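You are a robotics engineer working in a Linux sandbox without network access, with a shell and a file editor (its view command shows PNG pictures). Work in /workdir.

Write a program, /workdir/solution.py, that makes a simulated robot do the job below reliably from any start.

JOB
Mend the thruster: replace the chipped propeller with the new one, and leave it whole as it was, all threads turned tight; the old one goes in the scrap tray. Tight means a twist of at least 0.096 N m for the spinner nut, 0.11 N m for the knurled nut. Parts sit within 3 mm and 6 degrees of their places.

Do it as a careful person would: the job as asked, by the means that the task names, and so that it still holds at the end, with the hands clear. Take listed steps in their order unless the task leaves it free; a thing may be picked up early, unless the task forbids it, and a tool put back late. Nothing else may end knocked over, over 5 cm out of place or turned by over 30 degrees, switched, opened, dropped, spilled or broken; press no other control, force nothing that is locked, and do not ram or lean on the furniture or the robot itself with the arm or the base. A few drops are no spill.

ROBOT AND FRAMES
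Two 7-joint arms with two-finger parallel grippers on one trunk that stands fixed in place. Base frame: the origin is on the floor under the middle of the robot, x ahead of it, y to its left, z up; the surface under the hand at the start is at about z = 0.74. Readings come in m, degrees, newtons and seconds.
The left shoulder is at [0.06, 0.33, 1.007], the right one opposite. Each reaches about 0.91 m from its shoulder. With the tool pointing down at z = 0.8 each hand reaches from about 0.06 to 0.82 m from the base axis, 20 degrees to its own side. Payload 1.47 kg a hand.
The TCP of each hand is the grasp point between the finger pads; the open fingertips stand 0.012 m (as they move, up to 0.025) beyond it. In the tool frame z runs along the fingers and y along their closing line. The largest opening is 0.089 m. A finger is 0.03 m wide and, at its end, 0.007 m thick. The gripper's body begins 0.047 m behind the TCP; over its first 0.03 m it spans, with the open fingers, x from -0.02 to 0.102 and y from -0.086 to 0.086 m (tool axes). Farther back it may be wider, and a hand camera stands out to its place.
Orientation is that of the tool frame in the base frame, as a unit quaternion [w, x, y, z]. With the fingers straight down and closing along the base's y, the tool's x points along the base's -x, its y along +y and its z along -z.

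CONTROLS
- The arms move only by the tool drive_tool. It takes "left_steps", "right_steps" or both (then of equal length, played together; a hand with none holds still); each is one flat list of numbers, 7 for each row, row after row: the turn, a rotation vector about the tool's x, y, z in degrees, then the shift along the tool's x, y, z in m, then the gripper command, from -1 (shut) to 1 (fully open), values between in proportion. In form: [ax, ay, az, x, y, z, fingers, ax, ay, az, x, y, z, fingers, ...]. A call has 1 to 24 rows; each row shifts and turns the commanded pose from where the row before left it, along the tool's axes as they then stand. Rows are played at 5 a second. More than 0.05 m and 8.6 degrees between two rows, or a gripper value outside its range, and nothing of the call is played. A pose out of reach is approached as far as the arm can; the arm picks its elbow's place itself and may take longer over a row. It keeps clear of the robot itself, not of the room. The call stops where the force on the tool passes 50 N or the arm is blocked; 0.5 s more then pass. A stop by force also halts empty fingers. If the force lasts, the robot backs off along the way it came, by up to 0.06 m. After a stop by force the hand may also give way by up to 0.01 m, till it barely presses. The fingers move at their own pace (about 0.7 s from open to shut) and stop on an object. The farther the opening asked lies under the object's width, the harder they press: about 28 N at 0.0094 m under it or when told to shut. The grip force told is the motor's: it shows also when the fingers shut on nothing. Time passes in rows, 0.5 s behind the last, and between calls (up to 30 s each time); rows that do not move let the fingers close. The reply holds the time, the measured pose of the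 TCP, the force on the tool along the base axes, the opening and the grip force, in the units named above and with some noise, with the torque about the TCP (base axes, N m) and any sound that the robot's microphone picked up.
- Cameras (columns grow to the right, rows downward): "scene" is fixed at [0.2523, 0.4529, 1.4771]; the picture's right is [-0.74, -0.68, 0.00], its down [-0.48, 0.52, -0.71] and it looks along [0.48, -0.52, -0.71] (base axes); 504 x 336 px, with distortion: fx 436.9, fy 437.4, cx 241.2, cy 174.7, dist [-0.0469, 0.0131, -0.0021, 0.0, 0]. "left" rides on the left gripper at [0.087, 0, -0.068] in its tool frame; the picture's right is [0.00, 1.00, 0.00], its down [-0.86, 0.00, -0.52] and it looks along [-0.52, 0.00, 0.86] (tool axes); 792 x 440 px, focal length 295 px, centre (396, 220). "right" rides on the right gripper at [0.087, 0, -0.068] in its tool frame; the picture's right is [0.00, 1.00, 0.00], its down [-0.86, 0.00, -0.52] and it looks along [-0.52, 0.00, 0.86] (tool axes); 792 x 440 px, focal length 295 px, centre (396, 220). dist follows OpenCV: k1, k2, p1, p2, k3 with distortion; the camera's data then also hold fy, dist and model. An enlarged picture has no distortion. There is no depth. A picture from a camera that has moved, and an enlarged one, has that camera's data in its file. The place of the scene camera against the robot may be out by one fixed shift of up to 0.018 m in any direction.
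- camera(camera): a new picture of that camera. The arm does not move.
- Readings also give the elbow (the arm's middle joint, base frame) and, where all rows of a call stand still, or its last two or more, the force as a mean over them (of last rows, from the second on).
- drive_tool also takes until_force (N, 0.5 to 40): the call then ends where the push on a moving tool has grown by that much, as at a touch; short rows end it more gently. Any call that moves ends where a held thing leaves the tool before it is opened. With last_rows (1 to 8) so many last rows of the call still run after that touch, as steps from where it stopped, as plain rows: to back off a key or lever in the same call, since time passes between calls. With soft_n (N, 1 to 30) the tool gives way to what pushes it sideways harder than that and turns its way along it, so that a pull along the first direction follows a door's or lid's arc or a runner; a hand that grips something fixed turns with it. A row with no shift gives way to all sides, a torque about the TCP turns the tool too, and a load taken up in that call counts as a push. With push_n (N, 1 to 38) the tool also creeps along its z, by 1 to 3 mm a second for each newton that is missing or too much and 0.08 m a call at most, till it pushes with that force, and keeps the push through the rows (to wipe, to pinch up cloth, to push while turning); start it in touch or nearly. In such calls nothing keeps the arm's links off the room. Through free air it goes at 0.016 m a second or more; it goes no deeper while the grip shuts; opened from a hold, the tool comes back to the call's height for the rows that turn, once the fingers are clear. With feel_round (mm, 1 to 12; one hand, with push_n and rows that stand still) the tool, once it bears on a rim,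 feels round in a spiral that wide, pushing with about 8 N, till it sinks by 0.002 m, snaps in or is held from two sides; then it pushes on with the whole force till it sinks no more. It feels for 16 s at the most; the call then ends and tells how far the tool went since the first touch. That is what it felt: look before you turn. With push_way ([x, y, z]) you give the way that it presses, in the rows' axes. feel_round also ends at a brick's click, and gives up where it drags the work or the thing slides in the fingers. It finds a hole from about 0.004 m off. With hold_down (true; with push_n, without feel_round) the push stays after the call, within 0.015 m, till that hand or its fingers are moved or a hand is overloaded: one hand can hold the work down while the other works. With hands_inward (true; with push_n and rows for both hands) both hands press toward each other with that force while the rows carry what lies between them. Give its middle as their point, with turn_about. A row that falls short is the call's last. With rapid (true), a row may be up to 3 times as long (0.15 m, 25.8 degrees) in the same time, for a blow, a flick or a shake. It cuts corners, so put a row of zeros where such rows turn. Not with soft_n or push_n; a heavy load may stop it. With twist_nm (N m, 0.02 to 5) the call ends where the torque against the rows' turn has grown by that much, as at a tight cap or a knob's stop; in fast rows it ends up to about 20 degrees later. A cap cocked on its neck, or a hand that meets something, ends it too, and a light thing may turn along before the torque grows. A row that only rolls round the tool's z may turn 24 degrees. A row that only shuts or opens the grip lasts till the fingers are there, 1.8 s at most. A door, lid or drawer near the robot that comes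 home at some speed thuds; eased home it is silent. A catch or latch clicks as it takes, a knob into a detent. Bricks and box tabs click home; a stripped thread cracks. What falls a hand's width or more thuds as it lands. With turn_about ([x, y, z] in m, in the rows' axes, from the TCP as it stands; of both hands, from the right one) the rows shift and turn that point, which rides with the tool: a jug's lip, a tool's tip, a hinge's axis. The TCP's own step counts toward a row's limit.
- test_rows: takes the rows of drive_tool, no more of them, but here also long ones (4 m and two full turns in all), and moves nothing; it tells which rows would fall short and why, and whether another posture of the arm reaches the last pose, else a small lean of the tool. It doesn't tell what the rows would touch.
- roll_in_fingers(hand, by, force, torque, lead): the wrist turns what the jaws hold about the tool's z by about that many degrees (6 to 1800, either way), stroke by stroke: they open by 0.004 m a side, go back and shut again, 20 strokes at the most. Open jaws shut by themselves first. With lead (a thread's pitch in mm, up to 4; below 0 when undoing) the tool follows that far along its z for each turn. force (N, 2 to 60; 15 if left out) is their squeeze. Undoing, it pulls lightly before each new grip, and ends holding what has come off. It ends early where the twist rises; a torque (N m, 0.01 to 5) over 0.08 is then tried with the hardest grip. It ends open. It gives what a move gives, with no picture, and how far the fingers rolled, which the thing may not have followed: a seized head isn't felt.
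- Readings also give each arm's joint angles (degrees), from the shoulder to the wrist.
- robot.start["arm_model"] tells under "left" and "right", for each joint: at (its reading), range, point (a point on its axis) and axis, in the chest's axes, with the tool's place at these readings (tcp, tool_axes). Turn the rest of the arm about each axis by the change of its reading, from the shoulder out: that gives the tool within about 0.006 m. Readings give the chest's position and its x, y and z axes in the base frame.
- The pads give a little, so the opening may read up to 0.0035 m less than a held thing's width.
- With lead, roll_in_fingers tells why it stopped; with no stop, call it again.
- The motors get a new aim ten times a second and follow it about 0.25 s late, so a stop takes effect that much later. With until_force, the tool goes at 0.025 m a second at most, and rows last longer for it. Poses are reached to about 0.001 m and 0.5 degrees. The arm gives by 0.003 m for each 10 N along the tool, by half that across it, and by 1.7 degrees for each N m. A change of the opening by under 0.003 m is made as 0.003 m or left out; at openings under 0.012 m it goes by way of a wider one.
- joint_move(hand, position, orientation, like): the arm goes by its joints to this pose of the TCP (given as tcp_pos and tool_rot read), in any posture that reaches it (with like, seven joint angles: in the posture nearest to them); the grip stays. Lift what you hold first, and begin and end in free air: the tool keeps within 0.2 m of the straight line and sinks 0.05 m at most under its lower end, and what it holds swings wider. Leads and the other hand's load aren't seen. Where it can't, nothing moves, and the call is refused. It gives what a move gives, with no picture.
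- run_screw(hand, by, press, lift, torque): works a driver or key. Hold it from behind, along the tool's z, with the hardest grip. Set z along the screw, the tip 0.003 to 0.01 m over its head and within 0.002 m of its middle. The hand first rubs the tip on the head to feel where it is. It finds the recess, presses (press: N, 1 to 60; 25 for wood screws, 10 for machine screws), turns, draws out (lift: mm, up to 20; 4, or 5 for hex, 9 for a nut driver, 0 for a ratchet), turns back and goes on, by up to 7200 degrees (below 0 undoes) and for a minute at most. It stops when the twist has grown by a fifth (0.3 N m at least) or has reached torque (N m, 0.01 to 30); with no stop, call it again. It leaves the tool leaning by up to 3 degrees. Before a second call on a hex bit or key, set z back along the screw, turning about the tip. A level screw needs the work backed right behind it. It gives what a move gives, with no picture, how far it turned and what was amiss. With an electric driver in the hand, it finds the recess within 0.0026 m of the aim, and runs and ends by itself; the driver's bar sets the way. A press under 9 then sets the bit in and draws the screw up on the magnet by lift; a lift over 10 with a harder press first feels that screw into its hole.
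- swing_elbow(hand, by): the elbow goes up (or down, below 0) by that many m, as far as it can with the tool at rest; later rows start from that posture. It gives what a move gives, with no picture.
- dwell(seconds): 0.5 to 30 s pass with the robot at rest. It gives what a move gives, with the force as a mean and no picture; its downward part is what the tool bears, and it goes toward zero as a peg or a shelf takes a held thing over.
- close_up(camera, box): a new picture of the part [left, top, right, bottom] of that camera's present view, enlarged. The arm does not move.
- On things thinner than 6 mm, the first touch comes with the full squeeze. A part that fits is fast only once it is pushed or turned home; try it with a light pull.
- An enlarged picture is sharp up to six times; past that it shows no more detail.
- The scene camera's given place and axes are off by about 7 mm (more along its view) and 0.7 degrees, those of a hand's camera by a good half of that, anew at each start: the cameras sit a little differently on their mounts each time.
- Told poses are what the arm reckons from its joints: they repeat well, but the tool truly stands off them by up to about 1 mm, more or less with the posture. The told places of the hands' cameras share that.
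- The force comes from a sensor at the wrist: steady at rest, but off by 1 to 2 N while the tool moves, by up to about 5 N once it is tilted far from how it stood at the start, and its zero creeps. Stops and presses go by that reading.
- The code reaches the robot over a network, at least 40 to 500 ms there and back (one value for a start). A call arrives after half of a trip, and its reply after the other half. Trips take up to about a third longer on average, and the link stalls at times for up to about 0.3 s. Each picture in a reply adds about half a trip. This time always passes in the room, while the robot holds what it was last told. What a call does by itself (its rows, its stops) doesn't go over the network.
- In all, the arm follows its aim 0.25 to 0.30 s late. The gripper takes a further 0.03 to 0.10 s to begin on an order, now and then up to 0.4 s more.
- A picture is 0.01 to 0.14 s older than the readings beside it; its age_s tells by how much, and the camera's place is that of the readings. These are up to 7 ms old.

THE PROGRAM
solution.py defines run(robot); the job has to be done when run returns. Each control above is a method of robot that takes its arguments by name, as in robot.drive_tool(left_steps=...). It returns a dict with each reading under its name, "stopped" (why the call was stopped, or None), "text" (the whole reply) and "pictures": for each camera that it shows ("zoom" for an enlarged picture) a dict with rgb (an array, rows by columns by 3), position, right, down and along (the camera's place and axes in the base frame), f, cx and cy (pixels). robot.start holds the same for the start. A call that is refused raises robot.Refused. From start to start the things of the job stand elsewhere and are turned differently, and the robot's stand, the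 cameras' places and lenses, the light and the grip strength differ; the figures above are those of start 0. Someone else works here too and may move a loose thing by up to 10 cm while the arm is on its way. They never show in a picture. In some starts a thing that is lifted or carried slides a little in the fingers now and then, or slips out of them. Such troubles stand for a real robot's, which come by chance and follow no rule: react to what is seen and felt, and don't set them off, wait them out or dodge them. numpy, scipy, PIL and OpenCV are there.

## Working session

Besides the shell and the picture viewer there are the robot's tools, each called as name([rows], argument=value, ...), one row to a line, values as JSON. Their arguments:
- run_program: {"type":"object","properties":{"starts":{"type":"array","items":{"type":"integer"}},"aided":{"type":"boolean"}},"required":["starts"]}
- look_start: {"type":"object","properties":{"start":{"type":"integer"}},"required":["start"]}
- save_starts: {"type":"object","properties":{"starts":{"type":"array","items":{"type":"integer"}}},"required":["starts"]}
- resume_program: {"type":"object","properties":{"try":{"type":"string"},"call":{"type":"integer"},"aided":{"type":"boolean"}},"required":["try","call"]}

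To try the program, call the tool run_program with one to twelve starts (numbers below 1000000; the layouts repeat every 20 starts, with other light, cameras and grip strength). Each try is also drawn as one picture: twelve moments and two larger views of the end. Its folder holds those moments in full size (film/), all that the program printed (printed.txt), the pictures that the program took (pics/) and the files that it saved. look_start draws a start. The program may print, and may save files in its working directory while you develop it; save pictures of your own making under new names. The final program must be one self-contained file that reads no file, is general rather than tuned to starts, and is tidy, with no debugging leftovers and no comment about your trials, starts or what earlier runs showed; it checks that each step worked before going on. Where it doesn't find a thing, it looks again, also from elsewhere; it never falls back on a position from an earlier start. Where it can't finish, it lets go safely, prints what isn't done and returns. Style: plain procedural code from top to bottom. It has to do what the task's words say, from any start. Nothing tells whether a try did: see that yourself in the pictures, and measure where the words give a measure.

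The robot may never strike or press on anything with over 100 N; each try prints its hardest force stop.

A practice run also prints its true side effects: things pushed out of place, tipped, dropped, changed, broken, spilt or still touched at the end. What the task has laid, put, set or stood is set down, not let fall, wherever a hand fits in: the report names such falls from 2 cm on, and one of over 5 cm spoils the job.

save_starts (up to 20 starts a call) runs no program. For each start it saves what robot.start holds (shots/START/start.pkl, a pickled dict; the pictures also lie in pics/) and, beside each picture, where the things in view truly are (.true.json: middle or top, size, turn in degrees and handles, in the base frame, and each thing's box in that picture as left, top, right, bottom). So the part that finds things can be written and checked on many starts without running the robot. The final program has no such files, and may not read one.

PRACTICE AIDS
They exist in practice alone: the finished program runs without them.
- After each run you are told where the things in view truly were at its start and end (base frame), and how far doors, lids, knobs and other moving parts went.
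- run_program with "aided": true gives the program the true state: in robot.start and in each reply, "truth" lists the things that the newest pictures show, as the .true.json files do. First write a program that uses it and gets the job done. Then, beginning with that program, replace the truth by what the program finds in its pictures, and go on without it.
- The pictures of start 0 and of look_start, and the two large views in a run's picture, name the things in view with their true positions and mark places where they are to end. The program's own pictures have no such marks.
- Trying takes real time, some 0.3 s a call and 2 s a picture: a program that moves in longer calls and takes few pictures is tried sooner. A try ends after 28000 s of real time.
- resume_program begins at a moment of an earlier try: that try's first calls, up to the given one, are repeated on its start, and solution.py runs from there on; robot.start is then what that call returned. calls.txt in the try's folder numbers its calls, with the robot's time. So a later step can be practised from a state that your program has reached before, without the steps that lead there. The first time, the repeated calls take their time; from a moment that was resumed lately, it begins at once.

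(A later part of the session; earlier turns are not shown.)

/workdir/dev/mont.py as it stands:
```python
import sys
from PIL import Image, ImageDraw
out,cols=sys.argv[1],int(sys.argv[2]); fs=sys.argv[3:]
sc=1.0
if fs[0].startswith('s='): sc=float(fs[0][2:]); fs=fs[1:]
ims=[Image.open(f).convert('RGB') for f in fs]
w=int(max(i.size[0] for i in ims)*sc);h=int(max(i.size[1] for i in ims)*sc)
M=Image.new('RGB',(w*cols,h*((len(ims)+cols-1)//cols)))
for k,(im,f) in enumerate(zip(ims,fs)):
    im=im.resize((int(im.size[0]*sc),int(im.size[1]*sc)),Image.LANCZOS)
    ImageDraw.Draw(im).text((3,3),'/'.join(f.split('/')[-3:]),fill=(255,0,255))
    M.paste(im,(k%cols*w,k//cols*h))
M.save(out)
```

run_program(starts=[0], aided=true)

```text
start 0: the program ran to its end; ended at 128 s after 59 calls; force stops 0; side effects: none; picture: runs/003_start0/film.png
truly, at the start (base frame, m): new propeller middle [0.664, 0.131, 0.753], turned -85.0 degrees; propeller nozzle middle [0.535, 0.03, 0.808], turned -90.0 degrees; spinner nut middle [0.535, 0.03, 0.834], turned -90.0 degrees; knurled nut middle [0.535, 0.076, 0.836], turned -90.0 degrees; knurled nut middle [0.535, -0.016, 0.836], turned -90.0 degrees; chipped propeller middle [0.535, 0.03, 0.809], turned -90.0 degrees; scrap top [0.547, -0.093, 0.744], turned -176.0 degrees; shaft oiler middle [0.355, -0.312, 0.781], turned -97.0 degrees; scrap tray middle [0.547, -0.093, 0.755], turned -176.0 degrees; grease pot middle [0.423, -0.313, 0.763], turned -83.0 degrees; cell tester middle [0.491, -0.313, 0.772], turned -76.0 degrees; green plug middle [0.411, 0.381, 0.746], turned -179.0 degrees; receiver battery middle [0.559, -0.313, 0.768], turned -104.0 degrees; blue plug middle [0.531, 0.391, 0.746], turned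 -179.0 degrees
truly, at the end (base frame, m): new propeller middle [0.664, 0.131, 0.753], turned -85.0 degrees; propeller nozzle middle [0.535, 0.03, 0.808], turned -90.0 degrees; spinner nut middle [0.535, 0.03, 0.834], turned -90.0 degrees; knurled nut middle [0.535, 0.076, 0.836], turned -90.0 degrees; knurled nut middle [0.535, -0.016, 0.838], turned -90.0 degrees; chipped propeller middle [0.535, 0.03, 0.809], turned -90.0 degrees; scrap top [0.547, -0.093, 0.744], turned -176.0 degrees; scrap tray middle [0.547, -0.093, 0.755], turned -176.0 degrees; leaflet middle [0.839, 0.009, 0.873], turned -92.0 degrees; receiver battery middle [0.559, -0.313, 0.768], turned -104.0 degrees; cell tester middle [0.491, -0.313, 0.772], turned -76.0 degrees; spares case middle [0.627, -0.312, 0.763], turned -90.0 degrees; grease pot middle [0.423, -0.313, 0.763], turned -83.0 degrees; shaft oiler middle [0.355, -0.312, 0.781], turned -97.0 degrees; green plug middle [0.411, 0.381, 0.746], turned -179.0 degrees; yellow plug middle [0.351, 0.448, 0.747], turned -179.0 degrees
n the tool changed by as much as was asked; the commanded pose now lies on the row's line, as far along as the tool got
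0.0 t 53.4 p [3.994e-01 1.000e-04 7.746e-01] rv [-0.2 -0.2  0. ] F [0.1, 0.1, -0.2] M [-0.01, 0.02, -0.01] w 0.0 22.5 q [44.8, 19.2, -0.5, 127.8, -0.2, 33.0, -135.5] stop None
touch t 55.8 p [3.994e-01 2.000e-04 7.636e-01] rv [-0.2 -0.2  0. ] F [0.0, 0.1, 0.3] M [-0.02, -0.01, -0.01] w 0.0 22.4 q [44.6, 20.8, -0.3, 127.8, -0.3, 31.4, -135.5] stop stopped in row 8 (right hand): the force on the tool changed by as much as was asked; the commanded pose now lies on the row's line, as far along as the tool got
   >> right joints allow a turn about the tool's z of: [350.0, -80.0] | stopped in row 8 (right hand): the force on the tool changed by as much as was asked; the commanded pose now lies on the row's line, as far along as the tool got
 t 61.7 p [ 0.5348 -0.0167  0.8564] rv [-0.2  0.   0. ] F [0.1, 0.2, -0.1] M [-0.02, 0.01, -0.01] w 0.0361 0.1 q [36.9, 25.6, -3.9, 101.7, 1.9, 52.9, -147.7] stop None
roll t 94.6 p [ 0.5352 -0.016   0.8575] rv [-0.3  0.3 -0.2] F [0.0, 0.0, -0.2] M [-0.01, -0.01, -0.01] w 0.0328 0.0 q [21.5, 26.4, 13.9, 100.9, -7.8, 54.0, -141.3] stop None
   >> fingers rolled: -360.0 | strokes: 3
dict_keys(['stopped', 'text', 'time_s', 'left_tcp_pos', 'left_tool_rot', 'left_ft_force', 'left_mean force', 'left_moment', 'left_gripper_width', 'left_gripper_force', 'left_joint angles', 'left_elbow', 'right_tcp_pos', 'right_tool_rot', 'right_ft_force', 'right_mean force', 'right_moment', 'right_gripper_width', 'right_gripper_force', 'right_joint angles', 'right_elbow', 'chest position', 'chest axes', 'fingers rolled', 'strokes', 'truth', 'pictures'])
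[{'name': 'knurled nut', 'centre': [0.535, 0.076, 0.836], 'size': [0.022, 0.022, 0.019], 'yaw': -90.0, 'tilt': 0, 'foot_top_z': [0.827, 0.846]}, {'name': 'knurled nut', 'centre': [0.535, -0.016, 0.837], 'size': [0.022, 0.022, 0.019], 'yaw': -90.0, 'tilt': 0, 'foot_top_z': [0.828, 0.847]}]
roll t 127.4 p [ 0.5353 -0.0162  0.8585] rv [-0.3 -0.2  0.3] F [0.1, 0.3, 0.0] M [-0.04, 0.02, 0.0] w 0.0328 0.2 q [9.9, 28.1, 27.5, 101.1, -16.0, 54.6, -136.3] stop None
   >> fingers rolled: -360.0 | strokes: 3
[{'name': 'knurled nut', 'centre': [0.535, 0.076, 0.836], 'size': [0.022, 0.022, 0.019], 'yaw': -90.0, 'tilt': 0, 'foot_top_z': [0.827, 0.846]}, {'name': 'knurled nut', 'centre': [0.535, -0.016, 0.838], 'size': [0.022, 0.022, 0.019], 'yaw': -90.0, 'tilt': 0, 'foot_top_z': [0.828, 0.847]}]
```

```bash
cd /workdir; D=$(ls -d runs/* | tail -1); cat $D/printed.txt; ls $D/pics/*.png
```

```text
 t 4.2 p [5.997e-01 4.000e-04 9.990e-01] rv [ -0.3 -24.5   0. ] F [-0.3, 0.2, -0.6] M [-0.04, -0.07, 0.0] w 0.0889 0.1 q [43.3, 16.7, -9.0, 98.0, -16.0, 46.4, -135.7] stop None
 t 8.6 p [ 3.997e-01 -7.000e-04  7.995e-01] rv [0.1 0.3 0. ] F [0.1, 0.2, 0.2] M [-0.03, 0.01, 0.0] w 0.0889 0.0 q [47.8, 15.9, -3.8, 127.3, 2.2, 37.0, -137.7] stop None
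dw t 9.7 p [ 0.3998 -0.0008  0.7999] rv [0.1 0.2 0. ] F [0.1, 0.2, 0.3] M [-0.03, 0.02, 0.0] w 0.0889 0.1 q [47.8, 15.8, -3.9, 127.4, 2.2, 36.9, -137.6] stop None
dw t 10.9 p [ 0.3998 -0.0008  0.7998] rv [0.1 0.3 0. ] F [0.1, 0.1, 0.2] M [-0.02, 0.01, 0.0] w 0.0889 0.1 q [47.8, 15.8, -3.9, 127.4, 2.2, 36.9, -137.6] stop None
corr t 11.8 p [3.999e-01 6.000e-04 8.009e-01] rv [-0.2 -0.1  0. ] F [-0.1, -0.1, 0.0] M [0.0, -0.01, 0.0] w 0.0889 0.1 q [48.3, 15.8, -4.0, 127.2, 1.4, 37.1, -136.7] stop None
corr t 12.6 p [ 0.3996 -0.001   0.7996] rv [0.1 0.2 0. ] F [-0.2, 0.1, 0.0] M [-0.01, -0.03, -0.01] w 0.0889 0.0 q [47.8, 15.9, -3.8, 127.4, 2.2, 36.8, -137.6] stop None
corr t 13.5 p [3.998e-01 5.000e-04 7.996e-01] rv [-0.2 -0.1  0. ] F [-0.1, 0.1, -0.1] M [-0.01, -0.02, -0.01] w 0.0889 0.0 q [48.2, 16.0, -4.0, 127.2, 1.4, 36.9, -136.7] stop None
small t 14.4 p [3.998e-01 5.000e-04 7.996e-01] rv [-0.2 -0.1  0. ] F [-0.1, 0.1, -0.2] M [-0.02, -0.01, -0.01] w 0.0889 0.2 q [48.2, 16.0, -3.9, 127.2, 1.4, 36.9, -136.7] stop None
small t 15.3 p [3.998e-01 5.000e-04 7.996e-01] rv [-0.2 -0.1  0. ] F [-0.1, 0.1, -0.1] M [-0.01, -0.02, -0.01] w 0.0889 0.0 q [48.2, 16.0, -3.9, 127.2, 1.4, 36.9, -136.7] stop None
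small t 16.2 p [3.998e-01 5.000e-04 7.996e-01] rv [-0.2 -0.1  0. ] F [-0.1, 0.0, -0.1] M [0.0, -0.02, -0.01] w 0.0889 0.0 q [48.2, 16.0, -3.9, 127.2, 1.4, 36.9, -136.7] stop None
small t 17.1 p [0.3986 0.0008 0.7997] rv [-0.2 -0.1  0. ] F [-0.1, 0.0, -0.2] M [0.0, -0.02, 0.0] w 0.0889 0.1 q [48.3, 15.9, -3.9, 127.4, 1.4, 36.8, -136.6] stop None
small t 18.0 p [3.987e-01 6.000e-04 7.996e-01] rv [-0.2 -0.1  0. ] F [-0.1, 0.0, -0.2] M [0.0, -0.01, 0.0] w 0.0889 0.0 q [48.3, 15.9, -3.9, 127.4, 1.4, 36.8, -136.6] stop None
small t 18.9 p [3.987e-01 6.000e-04 7.996e-01] rv [-0.2 -0.1  0. ] F [0.0, 0.1, -0.1] M [-0.01, 0.0, 0.0] w 0.0889 0.1 q [48.3, 15.9, -3.9, 127.4, 1.4, 36.8, -136.6] stop None
0.089 t 20.7 p [ 0.3998 -0.      0.7752] rv [0.2 0.1 0. ] F [-0.1, 0.0, 0.0] M [-0.01, -0.01, -0.01] w 0.0889 0.1 q [47.3, 19.1, -3.2, 127.8, 2.4, 33.0, -137.7] stop None
touch t 24.4 p [3.997e-01 4.000e-04 7.517e-01] rv [0.2 0.1 0. ] F [-0.2, 0.1, 0.7] M [-0.05, -0.02, -0.01] w 0.0889 0.1 q [46.8, 22.5, -2.6, 127.8, 2.4, 29.7, -137.7] stop stopped in row 14 (right hand): the force on the tool changed by as much as was asked; the commanded pose now lies on the row's line, as far along as the tool got
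0.075 t 26.7 p [ 0.4    -0.0008  0.7746] rv [-0.2 -0.2  0. ] F [-0.3, 0.0, 0.1] M [-0.01, -0.04, 0.0] w 0.0748 0.0 q [47.0, 19.2, -2.8, 127.8, 1.2, 33.0, -136.7] stop None
touch t 29.6 p [ 4.002e-01 -5.000e-04  7.567e-01] rv [-0.2 -0.1  0. ] F [0.0, -0.4, 0.9] M [0.02, 0.0, -0.01] w 0.0748 0.0 q [46.6, 21.8, -2.3, 127.8, 1.3, 30.5, -136.8] stop stopped in row 11 (right hand): the force on the tool changed by as much as was asked; the commanded pose now lies on the row's line, as far along as the tool got
0.06 t 31.6 p [ 3.998e-01 -2.000e-04  7.750e-01] rv [0.3 0.1 0. ] F [-0.1, 0.2, 0.3] M [-0.03, -0.02, -0.01] w 0.0601 0.2 q [46.0, 19.1, -1.9, 127.9, 1.7, 32.9, -137.2] stop None
touch t 34.1 p [3.998e-01 2.000e-04 7.605e-01] rv [0.2 0.1 0. ] F [-0.2, -0.3, 0.7] M [-0.02, -0.02, -0.01] w 0.0601 0.4 q [45.7, 21.3, -1.6, 127.8, 1.6, 30.9, -137.1] stop stopped in row 9 (right hand): the force on the tool changed by as much as was asked; the commanded pose now lies on the row's line, as far along as the tool got
0.045 t 35.9 p [3.999e-01 1.000e-04 7.750e-01] rv [-0.2 -0.2 -0.1] F [-0.1, 0.0, 0.0] M [0.0, -0.01, -0.01] w 0.0451 0.1 q [46.1, 19.2, -1.8, 127.7, 0.6, 33.1, -136.1] stop None
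touch t 38.3 p [4.005e-01 4.000e-04 7.629e-01] rv [-0.2 -0.2  0. ] F [0.0, -0.4, 0.8] M [0.01, -0.01, 0.0] w 0.0451 0.0 q [45.8, 21.0, -1.5, 127.7, 0.6, 31.4, -136.1] stop stopped in row 8 (right hand): the force on the tool changed by as much as was asked; the commanded pose now lies on the row's line, as far along as the tool got
0.03 t 40.6 p [ 0.3992 -0.0008  0.7747] rv [0.2 0.2 0. ] F [0.0, 0.2, 0.1] M [-0.02, -0.02, 0.0] w 0.0299 0.0 q [45.2, 19.1, -1.1, 128.0, 1.1, 32.9, -136.7] stop None
touch t 43.1 p [0.3996 0.     0.7645] rv [0.2 0.1 0. ] F [0.1, 0.1, 0.8] M [-0.02, 0.01, 0.0] w 0.0299 0.1 q [45.0, 20.6, -0.9, 127.9, 1.0, 31.5, -136.7] stop stopped in row 8 (right hand): the force on the tool changed by as much as was asked; the commanded pose now lies on the row's line, as far along as the tool got
0.02 t 45.4 p [ 3.993e-01 -2.000e-04  7.743e-01] rv [0.2 0.1 0. ] F [0.1, 0.2, -0.1] M [-0.03, 0.01, -0.01] w 0.02 0.0 q [44.9, 19.2, -0.8, 127.9, 0.9, 32.9, -136.6] stop None
touch t 47.5 p [3.997e-01 1.000e-04 7.647e-01] rv [0.2 0.1 0. ] F [-0.4, 0.1, 0.6] M [-0.01, -0.06, 0.0] w 0.02 0.0 q [44.7, 20.6, -0.6, 127.8, 0.8, 31.5, -136.5] stop stopped in row 7 (right hand): the force on the tool changed by as much as was asked; the commanded pose now lies on the row's line, as far along as the tool got
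0.012 t 49.3 p [ 4.001e-01 -6.000e-04  7.745e-01] rv [-0.2 -0.2  0. ] F [0.0, 0.2, 0.1] M [-0.03, 0.01, 0.0] w 0.0121 0.1 q [45.0, 19.2, -0.8, 127.8, 0.0, 33.0, -135.8] stop None
touch t 51.6 p [ 4.005e-01 -3.000e-04  7.645e-01] rv [-0.2 -0.2  0. ] F [-0.2, 0.2, 0.5] M [-0.03, -0.04, 0.0] w 0.0121 0.1 q [44.8, 20.7, -0.6, 127.8, 0.0, 31.5, -135.7] stop stopped in row 7 (right hand): the force on the tool changed by as much as was asked; the commanded pose now lies on the row's line, as far along as the tool got
0.0 t 53.4 p [3.994e-01 1.000e-04 7.746e-01] rv [-0.2 -0.2  0. ] F [0.1, 0.1, -0.2] M [-0.01, 0.02, -0.01] w 0.0 22.5 q [44.8, 19.2, -0.5, 127.8, -0.2, 33.0, -135.5] stop None
touch t 55.8 p [3.994e-01 2.000e-04 7.636e-01] rv [-0.2 -0.2  0. ] F [0.0, 0.1, 0.3] M [-0.02, -0.01, -0.01] w 0.0 22.4 q [44.6, 20.8, -0.3, 127.8, -0.3, 31.4, -135.5] stop stopped in row 8 (right hand): the force on the tool changed by as much as was asked; the commanded pose now lies on the row's line, as far along as the tool got
   >> right joints allow a turn about the tool's z of: [350.0, -80.0] | stopped in row 8 (right hand): the force on the tool changed by as much as was asked; the commanded pose now lies on the row's line, as far along as the tool got
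 t 61.7 p [ 0.5348 -0.0167  0.8564] rv [-0.2  0.   0. ] F [0.1, 0.2, -0.1] M [-0.02, 0.01, -0.01] w 0.0361 0.1 q [36.9, 25.6, -3.9, 101.7, 1.9, 52.9, -147.7] stop None
roll t 94.6 p [ 0.5352 -0.016   0.8575] rv [-0.3  0.3 -0.2] F [0.0, 0.0, -0.2] M [-0.01, -0.01, -0.01] w 0.0328 0.0 q [21.5, 26.4, 13.9, 100.9, -7.8, 54.0, -141.3] stop None
   >> fingers rolled: -360.0 | strokes: 3
dict_keys(['stopped', 'text', 'time_s', 'left_tcp_pos', 'left_tool_rot', 'left_ft_force', 'left_mean force', 'left_moment', 'left_gripper_width', 'left_gripper_force', 'left_joint angles', 'left_elbow', 'right_tcp_pos', 'right_tool_rot', 'right_ft_force', 'right_mean force', 'right_moment', 'right_gripper_width', 'right_gripper_force', 'right_joint angles', 'right_elbow', 'chest position', 'chest axes', 'fingers rolled', 'strokes', 'truth', 'pictures'])
[{'name': 'knurled nut', 'centre': [0.535, 0.076, 0.836], 'size': [0.022, 0.022, 0.019], 'yaw': -90.0, 'tilt': 0, 'foot_top_z': [0.827, 0.846]}, {'name': 'knurled nut', 'centre': [0.535, -0.016, 0.837], 'size': [0.022, 0.022, 0.019], 'yaw': -90.0, 'tilt': 0, 'foot_top_z': [0.828, 0.847]}]
roll t 127.4 p [ 0.5353 -0.0162  0.8585] rv [-0.3 -0.2  0.3] F [0.1, 0.3, 0.0] M [-0.04, 0.02, 0.0] w 0.0328 0.2 q [9.9, 28.1, 27.5, 101.1, -16.0, 54.6, -136.3] stop None
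   >> fingers rolled: -360.0 | strokes: 3
[{'name': 'knurled nut', 'centre': [0.535, 0.076, 0.836], 'size': [0.022, 0.022, 0.019], 'yaw': -90.0, 'tilt': 0, 'foot_top_z': [0.827, 0.846]}, {'name': 'knurled nut', 'centre': [0.535, -0.016, 0.838], 'size': [0.022, 0.022, 0.019], 'yaw': -90.0, 'tilt': 0, 'foot_top_z': [0.828, 0.847]}]
runs/003_start0/pics/000_left.png
runs/003_start0/pics/000_right.png
runs/003_start0/pics/000_scene.png
runs/003_start0/pics/003_zoom.png
runs/003_start0/pics/004_zoom.png
runs/003_start0/pics/005_zoom.png
runs/003_start0/pics/006_zoom.png
runs/003_start0/pics/025_zoom.png
runs/003_start0/pics/042_zoom.png
runs/003_start0/pics/050_zoom.png
runs/003_start0/pics/055_zoom.png
runs/003_start0/pics/063_zoom.png
runs/003_start0/pics/066_zoom.png
runs/003_start0/pics/067_right.png
runs/003_start0/pics/070_zoom.png
runs/003_start0/pics/071_right.png
```

```bash
cd /workdir; P=runs/003_start0/pics; python3 - <<'E'
from PIL import Image
P='/workdir/runs/003_start0/pics/'
for i in (3,4,5,6): Image.open(P+f'00{i}_zoom.png').rotate(180).save(f'/tmp/c{i}.png')
E
python3 dev/mont.py /tmp/m.png 2 /tmp/c3.png /tmp/c4.png /tmp/c5.png /tmp/c6.png $P/063_zoom.png $P/071_right.png
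```

```text
(no output)
```

View /tmp/m.png

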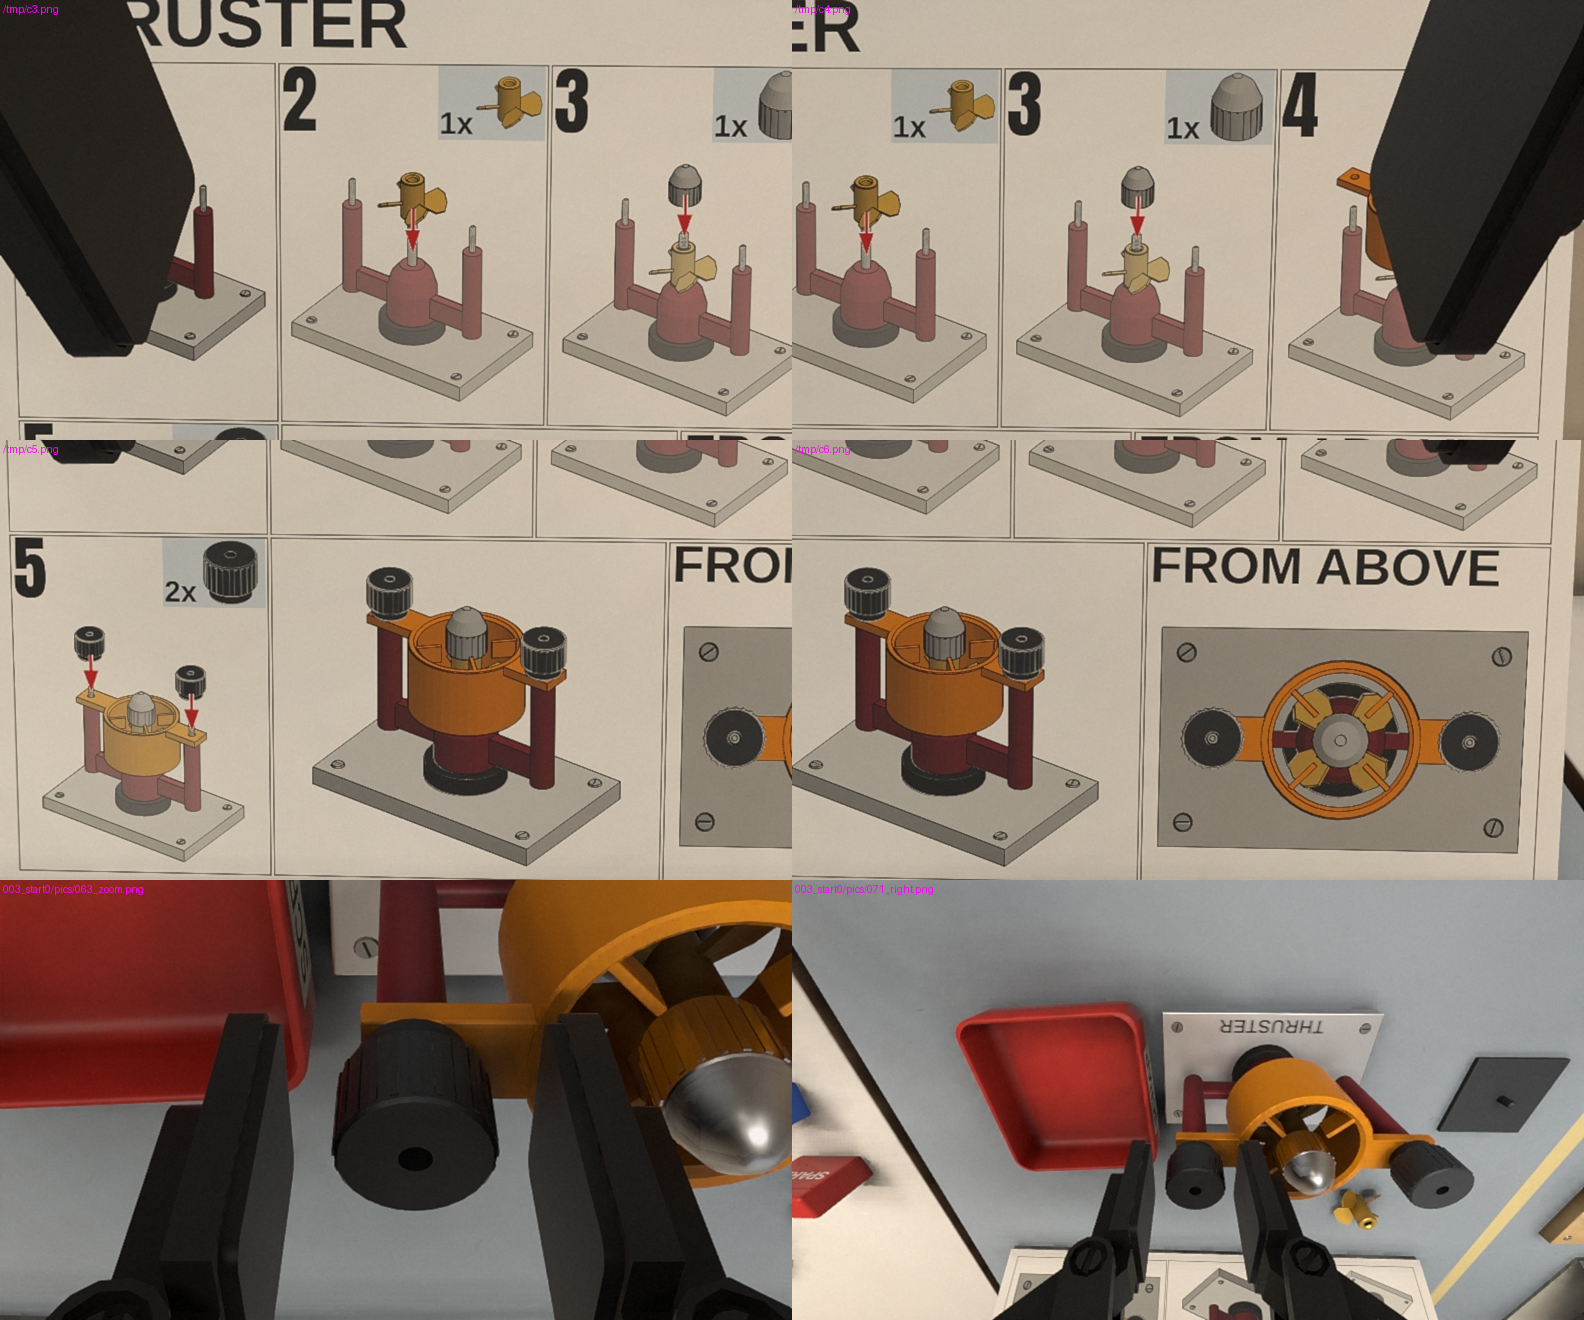

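```bash
cd /workdir; cat > dev/base.py <<'E'
import numpy as np, cv2, pickle, time
from scipy.spatial.transform import Rotation as Rot
from PIL import Image
np.set_printoptions(suppress=True,precision=4,linewidth=200)
S={};CMD={};G={}
def quat2R(q): return Rot.from_quat([q[1],q[2],q[3],q[0]]).as_matrix()
def R2quat(R):
    q=Rot.from_matrix(R).as_quat(); return [q[3],q[0],q[1],q[2]]
DOWN=np.diag([-1.,1,-1])
def down(yaw=0,pitch=0):
    return Rot.from_euler('z',yaw,degrees=True).as_matrix()@Rot.from_euler('y',pitch,degrees=True).as_matrix()@DOWN
def note(r):
    S['r']=r; return r
def pose(h):
    r=S['r']; return np.array(r[h+'_tcp_pos']),quat2R(r[h+'_tool_rot'])
def init(robot):
    S['robot']=robot; note(robot.start)
    for h in('left','right'): CMD[h]=pose(h); G[h]=1
def rows_to(p0,R0,p1,R1,g,step=0.04,ang=8):
    rv=Rot.from_matrix(R0.T@R1).as_rotvec()
    n=int(max(1,np.ceil(np.linalg.norm(p1-p0)/step),np.ceil(np.degrees(np.linalg.norm(rv))/ang)))
    out=[];R=R0
    for i in range(n):
        out.append(list(np.degrees(rv/n))+list(R.T@(p1-p0)/n)+[g])
        R=R@Rot.from_rotvec(rv/n).as_matrix()
    return out
def drive(h,rows,**k):
    for i in range(0,len(rows),24):
        r=note(S['robot'].drive_tool(**{h+'_steps':[float(x) for row in rows[i:i+24] for x in row]},**k))
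        p,R=CMD[h]
        for row in rows[i:i+24]:
            p=p+R@row[3:6]; R=R@Rot.from_rotvec(row[:3],degrees=True).as_matrix()
        G[h]=rows[-1][6]
        CMD[h]=(p,R)
        if r['stopped'] or 'push_n' in k or 'soft_n' in k:
            pm,Rm=pose(h)
            if 'until_force' in k: CMD[h]=(np.array([p[0],p[1],pm[2]]),R)
            else: CMD[h]=(pm,Rm)
            if r['stopped']: break
    return r
def move(h,p,R=None,g=None,step=0.04,ang=8,**k):
    p0,R0=CMD[h]
    return drive(h,rows_to(p0,R0,np.array(p,float),R0 if R is None else R,G[h] if g is None else g,step,ang),**k)
def jmove(h,p,R,like=None):
    k={} if like is None else dict(like=list(like))
    r=note(S['robot'].joint_move(hand=h,position=[float(x) for x in p],orientation=[float(x) for x in R2quat(R)],**k)); CMD[h]=(np.array(p,float),R); return r
def grip(h,g): return drive(h,[[0,0,0,0,0,0,g]])
def proj(c,P):
    d=np.array(P,float)-c['position']
    z=d@np.array(c['along'])
    return np.stack([c['cx']+c['f']*(d@np.array(c['right']))/z,c['cy']+c['f']*(d@np.array(c['down']))/z],-1)
def gw(w): return float(np.clip(w/0.089*2-1,-1,1))
def txt(r): 
    return ' | '.join(l for l in r['text'].split('\n') if not l.startswith(('left_','right_','chest','time_s','right joints','left joints')))
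def show(h,tag=''):
    r=S['r'];p,R=pose(h)
    print(tag,'t',r['time_s'],'p',p,'rv',np.round(Rot.from_matrix(R@DOWN.T).as_rotvec(degrees=True),1),'F',r[h+'_ft_force'],'M',r[h+'_moment'],'w',r[h+'_gripper_width'],r[h+'_gripper_force'],'q',np.round(r[h+'_joint angles']).astype(int),txt(r)[:260])
def hcam(h):
    p,R=pose(h)
    return dict(position=p+R@[0.087,0,-0.068],right=R@[0,1,0],down=R@[-0.8555,0,-0.5178],along=R@[-0.5178,0,0.8555],f=295.4,cx=396,cy=220)
def zoom(h,P,half,name=None):
    u,v=proj(hcam(h),P)
    hw=half*1.8
    u=np.clip(u,hw,792-hw);v=np.clip(v,half,440-half)
    r=S['robot'].close_up(camera=h,box=[int(u-hw),int(v-half),int(u+hw),int(v+half)])
    c=r['pictures']['zoom']; S['truth']=r.get('truth')
    if name: pickle.dump((c,S['r'][h+'_tcp_pos'],S['r'][h+'_tool_rot']),open(name+'.pkl','wb'))
    return c
def tr(word):
    print('    truth',[(t['name'],t['centre'],t['yaw'],t['tilt']) for t in S['truth'] or [] if word in t['name']])
def roll(h,**k):
    r=note(S['robot'].roll_in_fingers(hand=h,**k)); CMD[h]=pose(h); show(h,'roll %s'%k); return r
E
cat dev/base.py > solution.py; cat >> solution.py <<'E'
def run(robot):
    init(robot)
    T={t['name']:t for t in robot.start['truth']}
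    C=np.array(T['propeller nozzle']['centre']); N=np.array(T['new propeller']['centre'])
    r=move('left',[0.35,0.35,1.1],down(),1)
    h='right'
    def at(x,y,z): return np.array([C[0]+x,C[1]+y,z])
    move(h,at(0,0,0.92),down()); q0=S['r'][h+'_joint angles']
    for dy,park,z,w,nm in[(-0.046,(-0.13,-0.05),0.8555,0.036,'knurled'),(0.046,(-0.13,0.05),0.8555,0.036,'knurled')]:
        jmove(h,at(0,dy,0.90),down(),q0); show(h,'jm')
        move(h,at(0,dy,z),down(),gw(w),step=0.02); show(h)
        for i in range(4):
            r=roll(h,by=-1800,lead=-1,force=30)
            zoom(h,pose(h)[0]+[0,0,-0.02],80); tr(nm)
            if r[h+'_gripper_force']>5: break
        G[h]=-1
        p=pose(h)[0]
        move(h,p+[0,0,0.02],step=0.005); show(h,'lift')
        jmove(h,at(0,dy,0.90),down(),q0);zoom(h,pose(h)[0]+[0,0,-0.02],80); tr(nm)
        move(h,at(*park,0.90));move(h,at(*park,0.78))
        move(h,at(*park,0.76),step=0.002,until_force=3); show(h,'set')
        grip(h,gw(0.04)); zoom(h,pose(h)[0]+[0,0,-0.02],80); tr(nm)
        move(h,at(*park,0.90))
    move(h,at(0,0,0.92)); zoom(h,C,70)
    move(h,at(0,0,0.90),down(-90),gw(0.08)); show(h)
    move(h,at(0,0,0.83),step=0.02); grip(h,-1); show(h,'nozzle'); zoom(h,C,120); tr('nozzle')
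    move(h,at(0,0,0.90),step=0.005); show(h,'lift');zoom(h,pose(h)[0]+[0,0,-0.02],120); tr('nozzle')
    park=(-0.2,-0.15)
    move(h,at(*park,0.90));move(h,at(*park,0.79))
    move(h,at(*park,0.76),step=0.002,until_force=3); show(h,'set')
    grip(h,gw(0.08)); zoom(h,pose(h)[0]+[0,0,-0.02],120); tr('nozzle')
    move(h,at(*park,0.90))
    move(h,at(0,0,0.90),down(),gw(0.034)); zoom(h,C,70)
    move(h,at(0,0,0.848),step=0.02); show(h);zoom(h,pose(h)[0]+[0,0,-0.02],80)
    for i in range(4):
        r=roll(h,by=-1800,lead=-1,force=30)
        zoom(h,pose(h)[0]+[0,0,-0.02],80); tr('spinner')
        if r[h+'_gripper_force']>5: break
    G[h]=-1
    p=pose(h)[0]
    move(h,p+[0,0,0.02],step=0.005); show(h,'lift')
    jmove(h,at(0,0,0.90),down(),q0);zoom(h,pose(h)[0]+[0,0,-0.02],80); tr('spinner')
    park=(-0.13,0.0)
    move(h,at(*park,0.90));move(h,at(*park,0.78))
    move(h,at(*park,0.76),step=0.002,until_force=3); show(h,'set')
    grip(h,gw(0.036)); zoom(h,pose(h)[0]+[0,0,-0.02],80); tr('spinner')
    move(h,at(*park,0.90))
    move(h,at(0,0,0.90),down(),gw(0.03)); zoom(h,C,70)
    move(h,at(0,0,0.836),step=0.02); show(h);zoom(h,pose(h)[0]+[0,0,-0.02],80)
    grip(h,-1); show(h,'prop')
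    move(h,at(0,0,0.89),step=0.005); show(h,'lift');zoom(h,pose(h)[0]+[0,0,-0.02],80); tr('chipped')
    X=np.array(T['scrap']['top'])
    move(h,[X[0],X[1],0.89]);move(h,[X[0],X[1],0.795]);move(h,[X[0],X[1],0.77],step=0.002,until_force=3); show(h,'set')
    grip(h,gw(0.026));move(h,[X[0],X[1],0.89]); zoom(h,X,80); tr('chipped')
    move(h,at(0,0,0.90),down(),1); zoom(h,C,70)
    move(h,at(-0.05,0,0.85),down(0,-30),1); zoom(h,C,80)
    move(h,at(-0.05,0,0.95),down(),1); robot.camera(camera=h)
E
```

```text
(no output)
```

run_program(starts=[0], aided=true)

```text
start 0: the program ran to its end; ended at 636 s after 88 calls; force stops 0; side effects: none; picture: runs/004_start0/film.png
truly, at the start (base frame, m): new propeller middle [0.664, 0.131, 0.753], turned -85.0 degrees; propeller nozzle middle [0.535, 0.03, 0.808], turned -90.0 degrees; spinner nut middle [0.535, 0.03, 0.834], turned -90.0 degrees; knurled nut middle [0.535, 0.076, 0.836], turned -90.0 degrees; knurled nut middle [0.535, -0.016, 0.836], turned -90.0 degrees; chipped propeller middle [0.535, 0.03, 0.809], turned -90.0 degrees; scrap top [0.547, -0.093, 0.744], turned -176.0 degrees; shaft oiler middle [0.355, -0.312, 0.781], turned -97.0 degrees; scrap tray middle [0.547, -0.093, 0.755], turned -176.0 degrees; grease pot middle [0.423, -0.313, 0.763], turned -83.0 degrees; cell tester middle [0.491, -0.313, 0.772], turned -76.0 degrees; green plug middle [0.411, 0.381, 0.746], turned -179.0 degrees; receiver battery middle [0.559, -0.313, 0.768], turned -104.0 degrees; blue plug middle [0.531, 0.391, 0.746], turned -179.0 degrees
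truly, at the end (base frame, m): new propeller middle [0.664, 0.131, 0.753], turned -85.0 degrees; propeller nozzle middle [0.335, -0.12, 0.758], turned -90.0 degrees; spinner nut middle [0.405, 0.031, 0.752], turned -68.0 degrees; knurled nut middle [0.404, 0.082, 0.749], turned -91.0 degrees; knurled nut middle [0.406, -0.019, 0.749], turned -91.0 degrees; chipped propeller middle [0.547, -0.092, 0.757], turned -90.0 degrees; scrap top [0.547, -0.093, 0.744], turned -176.0 degrees; scrap tray middle [0.547, -0.093, 0.755], turned -176.0 degrees; green plug middle [0.411, 0.381, 0.746], turned -179.0 degrees; yellow plug middle [0.351, 0.448, 0.747], turned -179.0 degrees; leaflet middle [0.839, 0.009, 0.873], turned -92.0 degrees; cell tester middle [0.491, -0.313, 0.772], turned -76.0 degrees; grease pot middle [0.423, -0.313, 0.763], turned -83.0 degrees; receiver battery middle [0.559, -0.313, 0.768], turned -104.0 degrees; blue plug middle [0.531, 0.391, 0.746], turned -179.0 degrees; shaft oiler middle [0.355, -0.312, 0.781], turned -97.0 degrees
 ] F [-0.2, -0.1, 0.1] M [0.01, -0.03, -0.02] w 0.0341 0.0 q [  48   32  -13   94    8   55 -148] 
roll {'by': -1800, 'lead': -1, 'force': 30} t 485.8 p [0.5354 0.0298 0.8501] rv [-0.2  0.3 10.1] F [-0.1, -0.1, 0.2] M [0.0, -0.03, -0.01] w 0.0308 0.0 q [  16   34   26   93  -17   57 -143] fingers rolled: -790.0 | strokes: 6
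    truth [('spinner nut', [0.535, 0.03, 0.836], -57.0, 0)]
roll {'by': -1800, 'lead': -1, 'force': 30} t 558.4 p [0.5347 0.0296 0.8533] rv [-0.2 -0.6 40.2] F [-0.2, -0.2, -0.2] M [0.03, -0.03, -0.01] w 0.0288 0.0 q [   4   38   41   94  -29   59 -166] fingers rolled: -930.0 | strokes: 6
    truth [('spinner nut', [0.535, 0.03, 0.839], 153.0, 0)]
roll {'by': -1800, 'lead': -1, 'force': 30} t 602.0 p [0.5349 0.0292 0.8593] rv [ 0.1 -0.5 40.5] F [-0.2, 0.1, -0.5] M [-0.03, -0.04, -0.02] w 0.0187 28.2 q [   3   38   44   93  -29   60 -166] fingers rolled: -540.0 | strokes: 4 | stopped: it has come off its thread and is still held
    truth [('spinner nut', [0.535, 0.03, 0.845], -27.0, 1)]
lift t 603.9 p [0.5347 0.0298 0.8799] rv [ 0.1 -0.5 40.5] F [0.1, -0.1, -0.2] M [0.0, 0.01, -0.01] w 0.0187 28.3 q [   2   36   45   92  -28   62 -166] 
    truth [('spinner nut', [0.535, 0.031, 0.886], -68.0, 1)]
set t 611.3 p [0.4051 0.0303 0.7664] rv [0.  0.1 0. ] F [0.0, 0.3, 0.3] M [-0.03, -0.03, -0.02] w 0.0187 28.1 q [  48   24   -2  122    1   34 -135] stopped in row 9 (right hand): the force on the tool changed by as much as was asked; the commanded pose now lies on the row's line, as far along as the tool got
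    truth [('spinner nut', [0.405, 0.031, 0.752], -68.0, 0)]
 t 617.3 p [0.5352 0.0304 0.8363] rv [0.  0.1 0. ] F [-0.1, 0.2, 0.4] M [-0.03, -0.04, -0.01] w 0.0299 0.0 q [  40   32   -4   95    2   53 -144] 
prop t 618.6 p [0.5346 0.03   0.8358] rv [0. 0. 0.] F [-0.2, -0.9, 0.2] M [-0.06, -0.05, -0.02] w 0.0147 28.0 q [  40   32   -4   95    2   53 -144] 
lift t 621.5 p [0.535  0.0304 0.8899] rv [0. 0. 0.] F [0.0, 0.1, -0.4] M [-0.02, -0.02, -0.02] w 0.0147 27.7 q [  40   28   -3   92    2   60 -144] 
    truth [('chipped propeller', [0.535, 0.031, 0.863], -90.0, 0)]
set t 626.9 p [ 0.5466 -0.0926  0.784 ] rv [0. 0. 0.] F [-0.1, 0.1, 0.4] M [-0.01, -0.05, -0.02] w 0.0147 27.1 q [  32   28   -6  111    4   41 -157] stopped in row 8 (right hand): the force on the tool changed by as much as was asked; the commanded pose now lies on the row's line, as far along as the tool got
    truth [('chipped propeller', [0.547, -0.092, 0.757], -90.0, 0)]
```

```bash
cd /workdir; D=$(ls -d runs/* | tail -1); cat $D/printed.txt; ls $D/pics/*.png | xargs -n1 basename | xargs
```

```text
jm t 7.4 p [ 0.5348 -0.016   0.8998] rv [ 0.   0.  -0.1] F [-0.1, 0.1, 0.1] M [-0.02, -0.02, -0.01] w 0.0889 0.0 q [  38   22   -5   99    2   59 -148] 
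 t 8.7 p [ 0.5351 -0.0158  0.8554] rv [ 0.   0.  -0.1] F [-0.1, 0.2, 0.1] M [-0.03, -0.02, 0.0] w 0.0356 0.1 q [  37   26   -4  102    2   53 -148] 
roll {'by': -1800, 'lead': -1, 'force': 30} t 83.0 p [ 0.5351 -0.016   0.8579] rv [-0.6  0.  10. ] F [0.1, 0.3, 0.0] M [-0.05, 0.01, -0.01] w 0.0328 0.0 q [   9   29   29  101  -17   55 -145] fingers rolled: -910.0 | strokes: 6
    truth [('knurled nut', [0.535, 0.076, 0.836], -90.0, 0), ('knurled nut', [0.535, -0.016, 0.838], 100.0, 0)]
roll {'by': -1800, 'lead': -1, 'force': 30} t 157.2 p [ 0.5355 -0.0157  0.8607] rv [-0.5  0.2 40.5] F [-0.1, -0.1, 0.2] M [0.02, -0.02, -0.01] w 0.0328 0.0 q [  -2   33   42  100  -26   58 -170] fingers rolled: -930.0 | strokes: 6
    truth [('knurled nut', [0.535, 0.076, 0.836], -90.0, 0), ('knurled nut', [0.535, -0.016, 0.84], -50.0, 0)]
roll {'by': -1800, 'lead': -1, 'force': 30} t 188.2 p [ 0.5345 -0.0162  0.8673] rv [-0.5  0.1 40.5] F [-0.3, 0.0, -0.2] M [0.0, -0.04, -0.01] w 0.022 27.9 q [  -3   32   44  100  -26   59 -170] fingers rolled: -360.0 | strokes: 3 | stopped: it has come off its thread and is still held
    truth [('knurled nut', [0.535, 0.076, 0.836], -90.0, 0), ('knurled nut', [0.535, -0.016, 0.846], -50.0, 0)]
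lift t 190.1 p [ 0.5347 -0.0159  0.8873] rv [-0.4  0.2 40.5] F [-0.2, 0.5, 0.1] M [-0.08, -0.04, -0.01] w 0.022 28.3 q [  -3   31   44   98  -24   61 -171] 
    truth [('knurled nut', [0.535, 0.076, 0.836], -90.0, 0), ('knurled nut', [0.535, -0.015, 0.879], -91.0, 1)]
set t 197.0 p [ 0.4053 -0.0197  0.7707] rv [0.  0.  0.2] F [-0.2, 0.1, 0.4] M [-0.03, -0.03, 0.0] w 0.022 28.2 q [  41   18    1  130   -1   32 -138] stopped in row 7 (right hand): the force on the tool changed by as much as was asked; the commanded pose now lies on the row's line, as far along as the tool got
    truth [('knurled nut', [0.535, 0.076, 0.836], -90.0, 0), ('knurled nut', [0.406, -0.019, 0.749], -91.0, 0)]
jm t 201.5 p [0.5354 0.0763 0.8999] rv [0.  0.  0.2] F [-0.2, 0.0, 0.2] M [0.0, -0.05, -0.01] w 0.04 0.1 q [  41   34   -1   81    1   65 -140] 
 t 202.8 p [0.5351 0.0768 0.8564] rv [0.  0.  0.2] F [-0.2, 0.1, 0.1] M [-0.02, -0.04, -0.01] w 0.0361 0.0 q [  41   36    0   85    0   59 -140] 
roll {'by': -1800, 'lead': -1, 'force': 30} t 275.7 p [0.535  0.076  0.8588] rv [-1.2 -0.6 19.9] F [0.1, 0.3, 0.1] M [-0.04, 0.0, -0.01] w 0.0328 0.0 q [  18   40   32   84  -24   63 -145] fingers rolled: -920.0 | strokes: 6
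    truth [('knurled nut', [0.535, 0.076, 0.838], 110.0, 0), ('knurled nut', [0.406, -0.019, 0.749], -91.0, 0)]
roll {'by': -1800, 'lead': -1, 'force': 30} t 349.0 p [0.5346 0.0757 0.8604] rv [-0.2 -0.6 40.5] F [-0.3, 0.0, 0.0] M [-0.01, -0.06, -0.01] w 0.0341 0.0 q [  11   43   41   84  -31   64 -163] fingers rolled: -920.0 | strokes: 6
    truth [('knurled nut', [0.535, 0.076, 0.84], -50.0, 0), ('knurled nut', [0.406, -0.019, 0.749], -91.0, 0)]
roll {'by': -1800, 'lead': -1, 'force': 30} t 379.3 p [0.5353 0.0755 0.8666] rv [ 0.1 -0.4 40.2] F [0.1, 0.2, -0.2] M [-0.04, -0.01, -0.01] w 0.022 28.1 q [  10   43   42   84  -30   65 -163] fingers rolled: -360.0 | strokes: 3 | stopped: it has come off its thread and is still held
    truth [('knurled nut', [0.535, 0.076, 0.846], -51.0, 0), ('knurled nut', [0.406, -0.019, 0.749], -91.0, 0)]
lift t 381.2 p [0.5347 0.0754 0.8865] rv [ 0.1 -0.4 40.2] F [-0.2, 0.3, 0.0] M [-0.05, -0.04, -0.01] w 0.022 27.3 q [  10   42   43   82  -30   67 -163] 
    truth [('knurled nut', [0.534, 0.077, 0.88], -91.0, 0), ('knurled nut', [0.406, -0.019, 0.749], -91.0, 0)]
set t 388.4 p [0.4051 0.0815 0.77  ] rv [-0.2  0.   0.1] F [-0.1, -0.2, 0.8] M [0.02, -0.04, -0.01] w 0.022 27.7 q [  49   29    1  113   -1   38 -129] stopped in row 8 (right hand): the force on the tool changed by as much as was asked; the commanded pose now lies on the row's line, as far along as the tool got
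    truth [('knurled nut', [0.404, 0.082, 0.749], -91.0, 0), ('knurled nut', [0.406, -0.019, 0.749], -91.0, 0)]
 t 396.1 p [0.5351 0.0304 0.8996] rv [  0.    0.  -89.9] F [0.0, 0.1, 0.4] M [-0.02, -0.01, -0.01] w 0.0801 0.0 q [ 50  28 -16  91   9  62 -58] 
nozzle t 399.3 p [0.5346 0.0302 0.8302] rv [ -0.  -0. -90.] F [-0.2, -0.2, 0.1] M [0.02, -0.04, -0.01] w 0.0581 27.9 q [ 49  33 -14  95  10  53 -59] 
    truth [('propeller nozzle', [0.534, 0.03, 0.809], -90.0, 1)]
lift t 403.0 p [0.5346 0.0306 0.8997] rv [ -0.  -0. -90.] F [-0.3, 0.1, -0.3] M [-0.02, -0.06, -0.01] w 0.0581 27.3 q [ 49  28 -14  91   8  62 -58] 
    truth [('propeller nozzle', [0.534, 0.03, 0.878], -90.0, 1)]
set t 408.7 p [ 0.3355 -0.1192  0.7806] rv [  0.    0.  -89.9] F [-0.1, -0.1, 0.5] M [-0.01, -0.01, -0.01] w 0.0581 28.0 q [ 55   0 -18 154   0  26 -52] stopped in row 7 (right hand): the force on the tool changed by as much as was asked; the commanded pose now lies on the row's line, as far along as the tool got
    truth [('propeller nozzle', [0.335, -0.12, 0.758], -90.0, 0)]
 t 416.2 p [0.5351 0.0307 0.8476] rv [0.1 0.1 0. ] F [-0.2, -0.1, 0.1] M [0.01, -0.03, -0.02] w 0.0341 0.0 q [  48   32  -13   94    8   55 -148] 
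roll {'by': -1800, 'lead': -1, 'force': 30} t 485.8 p [0.5354 0.0298 0.8501] rv [-0.2  0.3 10.1] F [-0.1, -0.1, 0.2] M [0.0, -0.03, -0.01] w 0.0308 0.0 q [  16   34   26   93  -17   57 -143] fingers rolled: -790.0 | strokes: 6
    truth [('spinner nut', [0.535, 0.03, 0.836], -57.0, 0)]
roll {'by': -1800, 'lead': -1, 'force': 30} t 558.4 p [0.5347 0.0296 0.8533] rv [-0.2 -0.6 40.2] F [-0.2, -0.2, -0.2] M [0.03, -0.03, -0.01] w 0.0288 0.0 q [   4   38   41   94  -29   59 -166] fingers rolled: -930.0 | strokes: 6
    truth [('spinner nut', [0.535, 0.03, 0.839], 153.0, 0)]
roll {'by': -1800, 'lead': -1, 'force': 30} t 602.0 p [0.5349 0.0292 0.8593] rv [ 0.1 -0.5 40.5] F [-0.2, 0.1, -0.5] M [-0.03, -0.04, -0.02] w 0.0187 28.2 q [   3   38   44   93  -29   60 -166] fingers rolled: -540.0 | strokes: 4 | stopped: it has come off its thread and is still held
    truth [('spinner nut', [0.535, 0.03, 0.845], -27.0, 1)]
lift t 603.9 p [0.5347 0.0298 0.8799] rv [ 0.1 -0.5 40.5] F [0.1, -0.1, -0.2] M [0.0, 0.01, -0.01] w 0.0187 28.3 q [   2   36   45   92  -28   62 -166] 
    truth [('spinner nut', [0.535, 0.031, 0.886], -68.0, 1)]
set t 611.3 p [0.4051 0.0303 0.7664] rv [0.  0.1 0. ] F [0.0, 0.3, 0.3] M [-0.03, -0.03, -0.02] w 0.0187 28.1 q [  48   24   -2  122    1   34 -135] stopped in row 9 (right hand): the force on the tool changed by as much as was asked; the commanded pose now lies on the row's line, as far along as the tool got
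    truth [('spinner nut', [0.405, 0.031, 0.752], -68.0, 0)]
 t 617.3 p [0.5352 0.0304 0.8363] rv [0.  0.1 0. ] F [-0.1, 0.2, 0.4] M [-0.03, -0.04, -0.01] w 0.0299 0.0 q [  40   32   -4   95    2   53 -144] 
prop t 618.6 p [0.5346 0.03   0.8358] rv [0. 0. 0.] F [-0.2, -0.9, 0.2] M [-0.06, -0.05, -0.02] w 0.0147 28.0 q [  40   32   -4   95    2   53 -144] 
lift t 621.5 p [0.535  0.0304 0.8899] rv [0. 0. 0.] F [0.0, 0.1, -0.4] M [-0.02, -0.02, -0.02] w 0.0147 27.7 q [  40   28   -3   92    2   60 -144] 
    truth [('chipped propeller', [0.535, 0.031, 0.863], -90.0, 0)]
set t 626.9 p [ 0.5466 -0.0926  0.784 ] rv [0. 0. 0.] F [-0.1, 0.1, 0.4] M [-0.01, -0.05, -0.02] w 0.0147 27.1 q [  32   28   -6  111    4   41 -157] stopped in row 8 (right hand): the force on the tool changed by as much as was asked; the commanded pose now lies on the row's line, as far along as the tool got
    truth [('chipped propeller', [0.547, -0.092, 0.757], -90.0, 0)]
000_left.png 000_right.png 000_scene.png 008_zoom.png 011_zoom.png 014_zoom.png 017_zoom.png 022_zoom.png 029_zoom.png 032_zoom.png 035_zoom.png 038_zoom.png 043_zoom.png 046_zoom.png 051_zoom.png 053_zoom.png 058_zoom.png 061_zoom.png 063_zoom.png 066_zoom.png 069_zoom.png 072_zoom.png 075_zoom.png 080_zoom.png 083_zoom.png 085_zoom.png 088_zoom.png 094_zoom.png 096_zoom.png 098_zoom.png 101_right.png
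```

```bash
cd /workdir; P=runs/004_start0/pics; python3 dev/mont.py /tmp/m.png 3 s=0.8 $P/017_zoom.png $P/022_zoom.png $P/046_zoom.png $P/051_zoom.png $P/053_zoom.png $P/058_zoom.png $P/063_zoom.png $P/075_zoom.png $P/080_zoom.png $P/083_zoom.png $P/088_zoom.png $P/094_zoom.png $P/096_zoom.png $P/098_zoom.png $P/101_right.png
```

```text
(no output)
```

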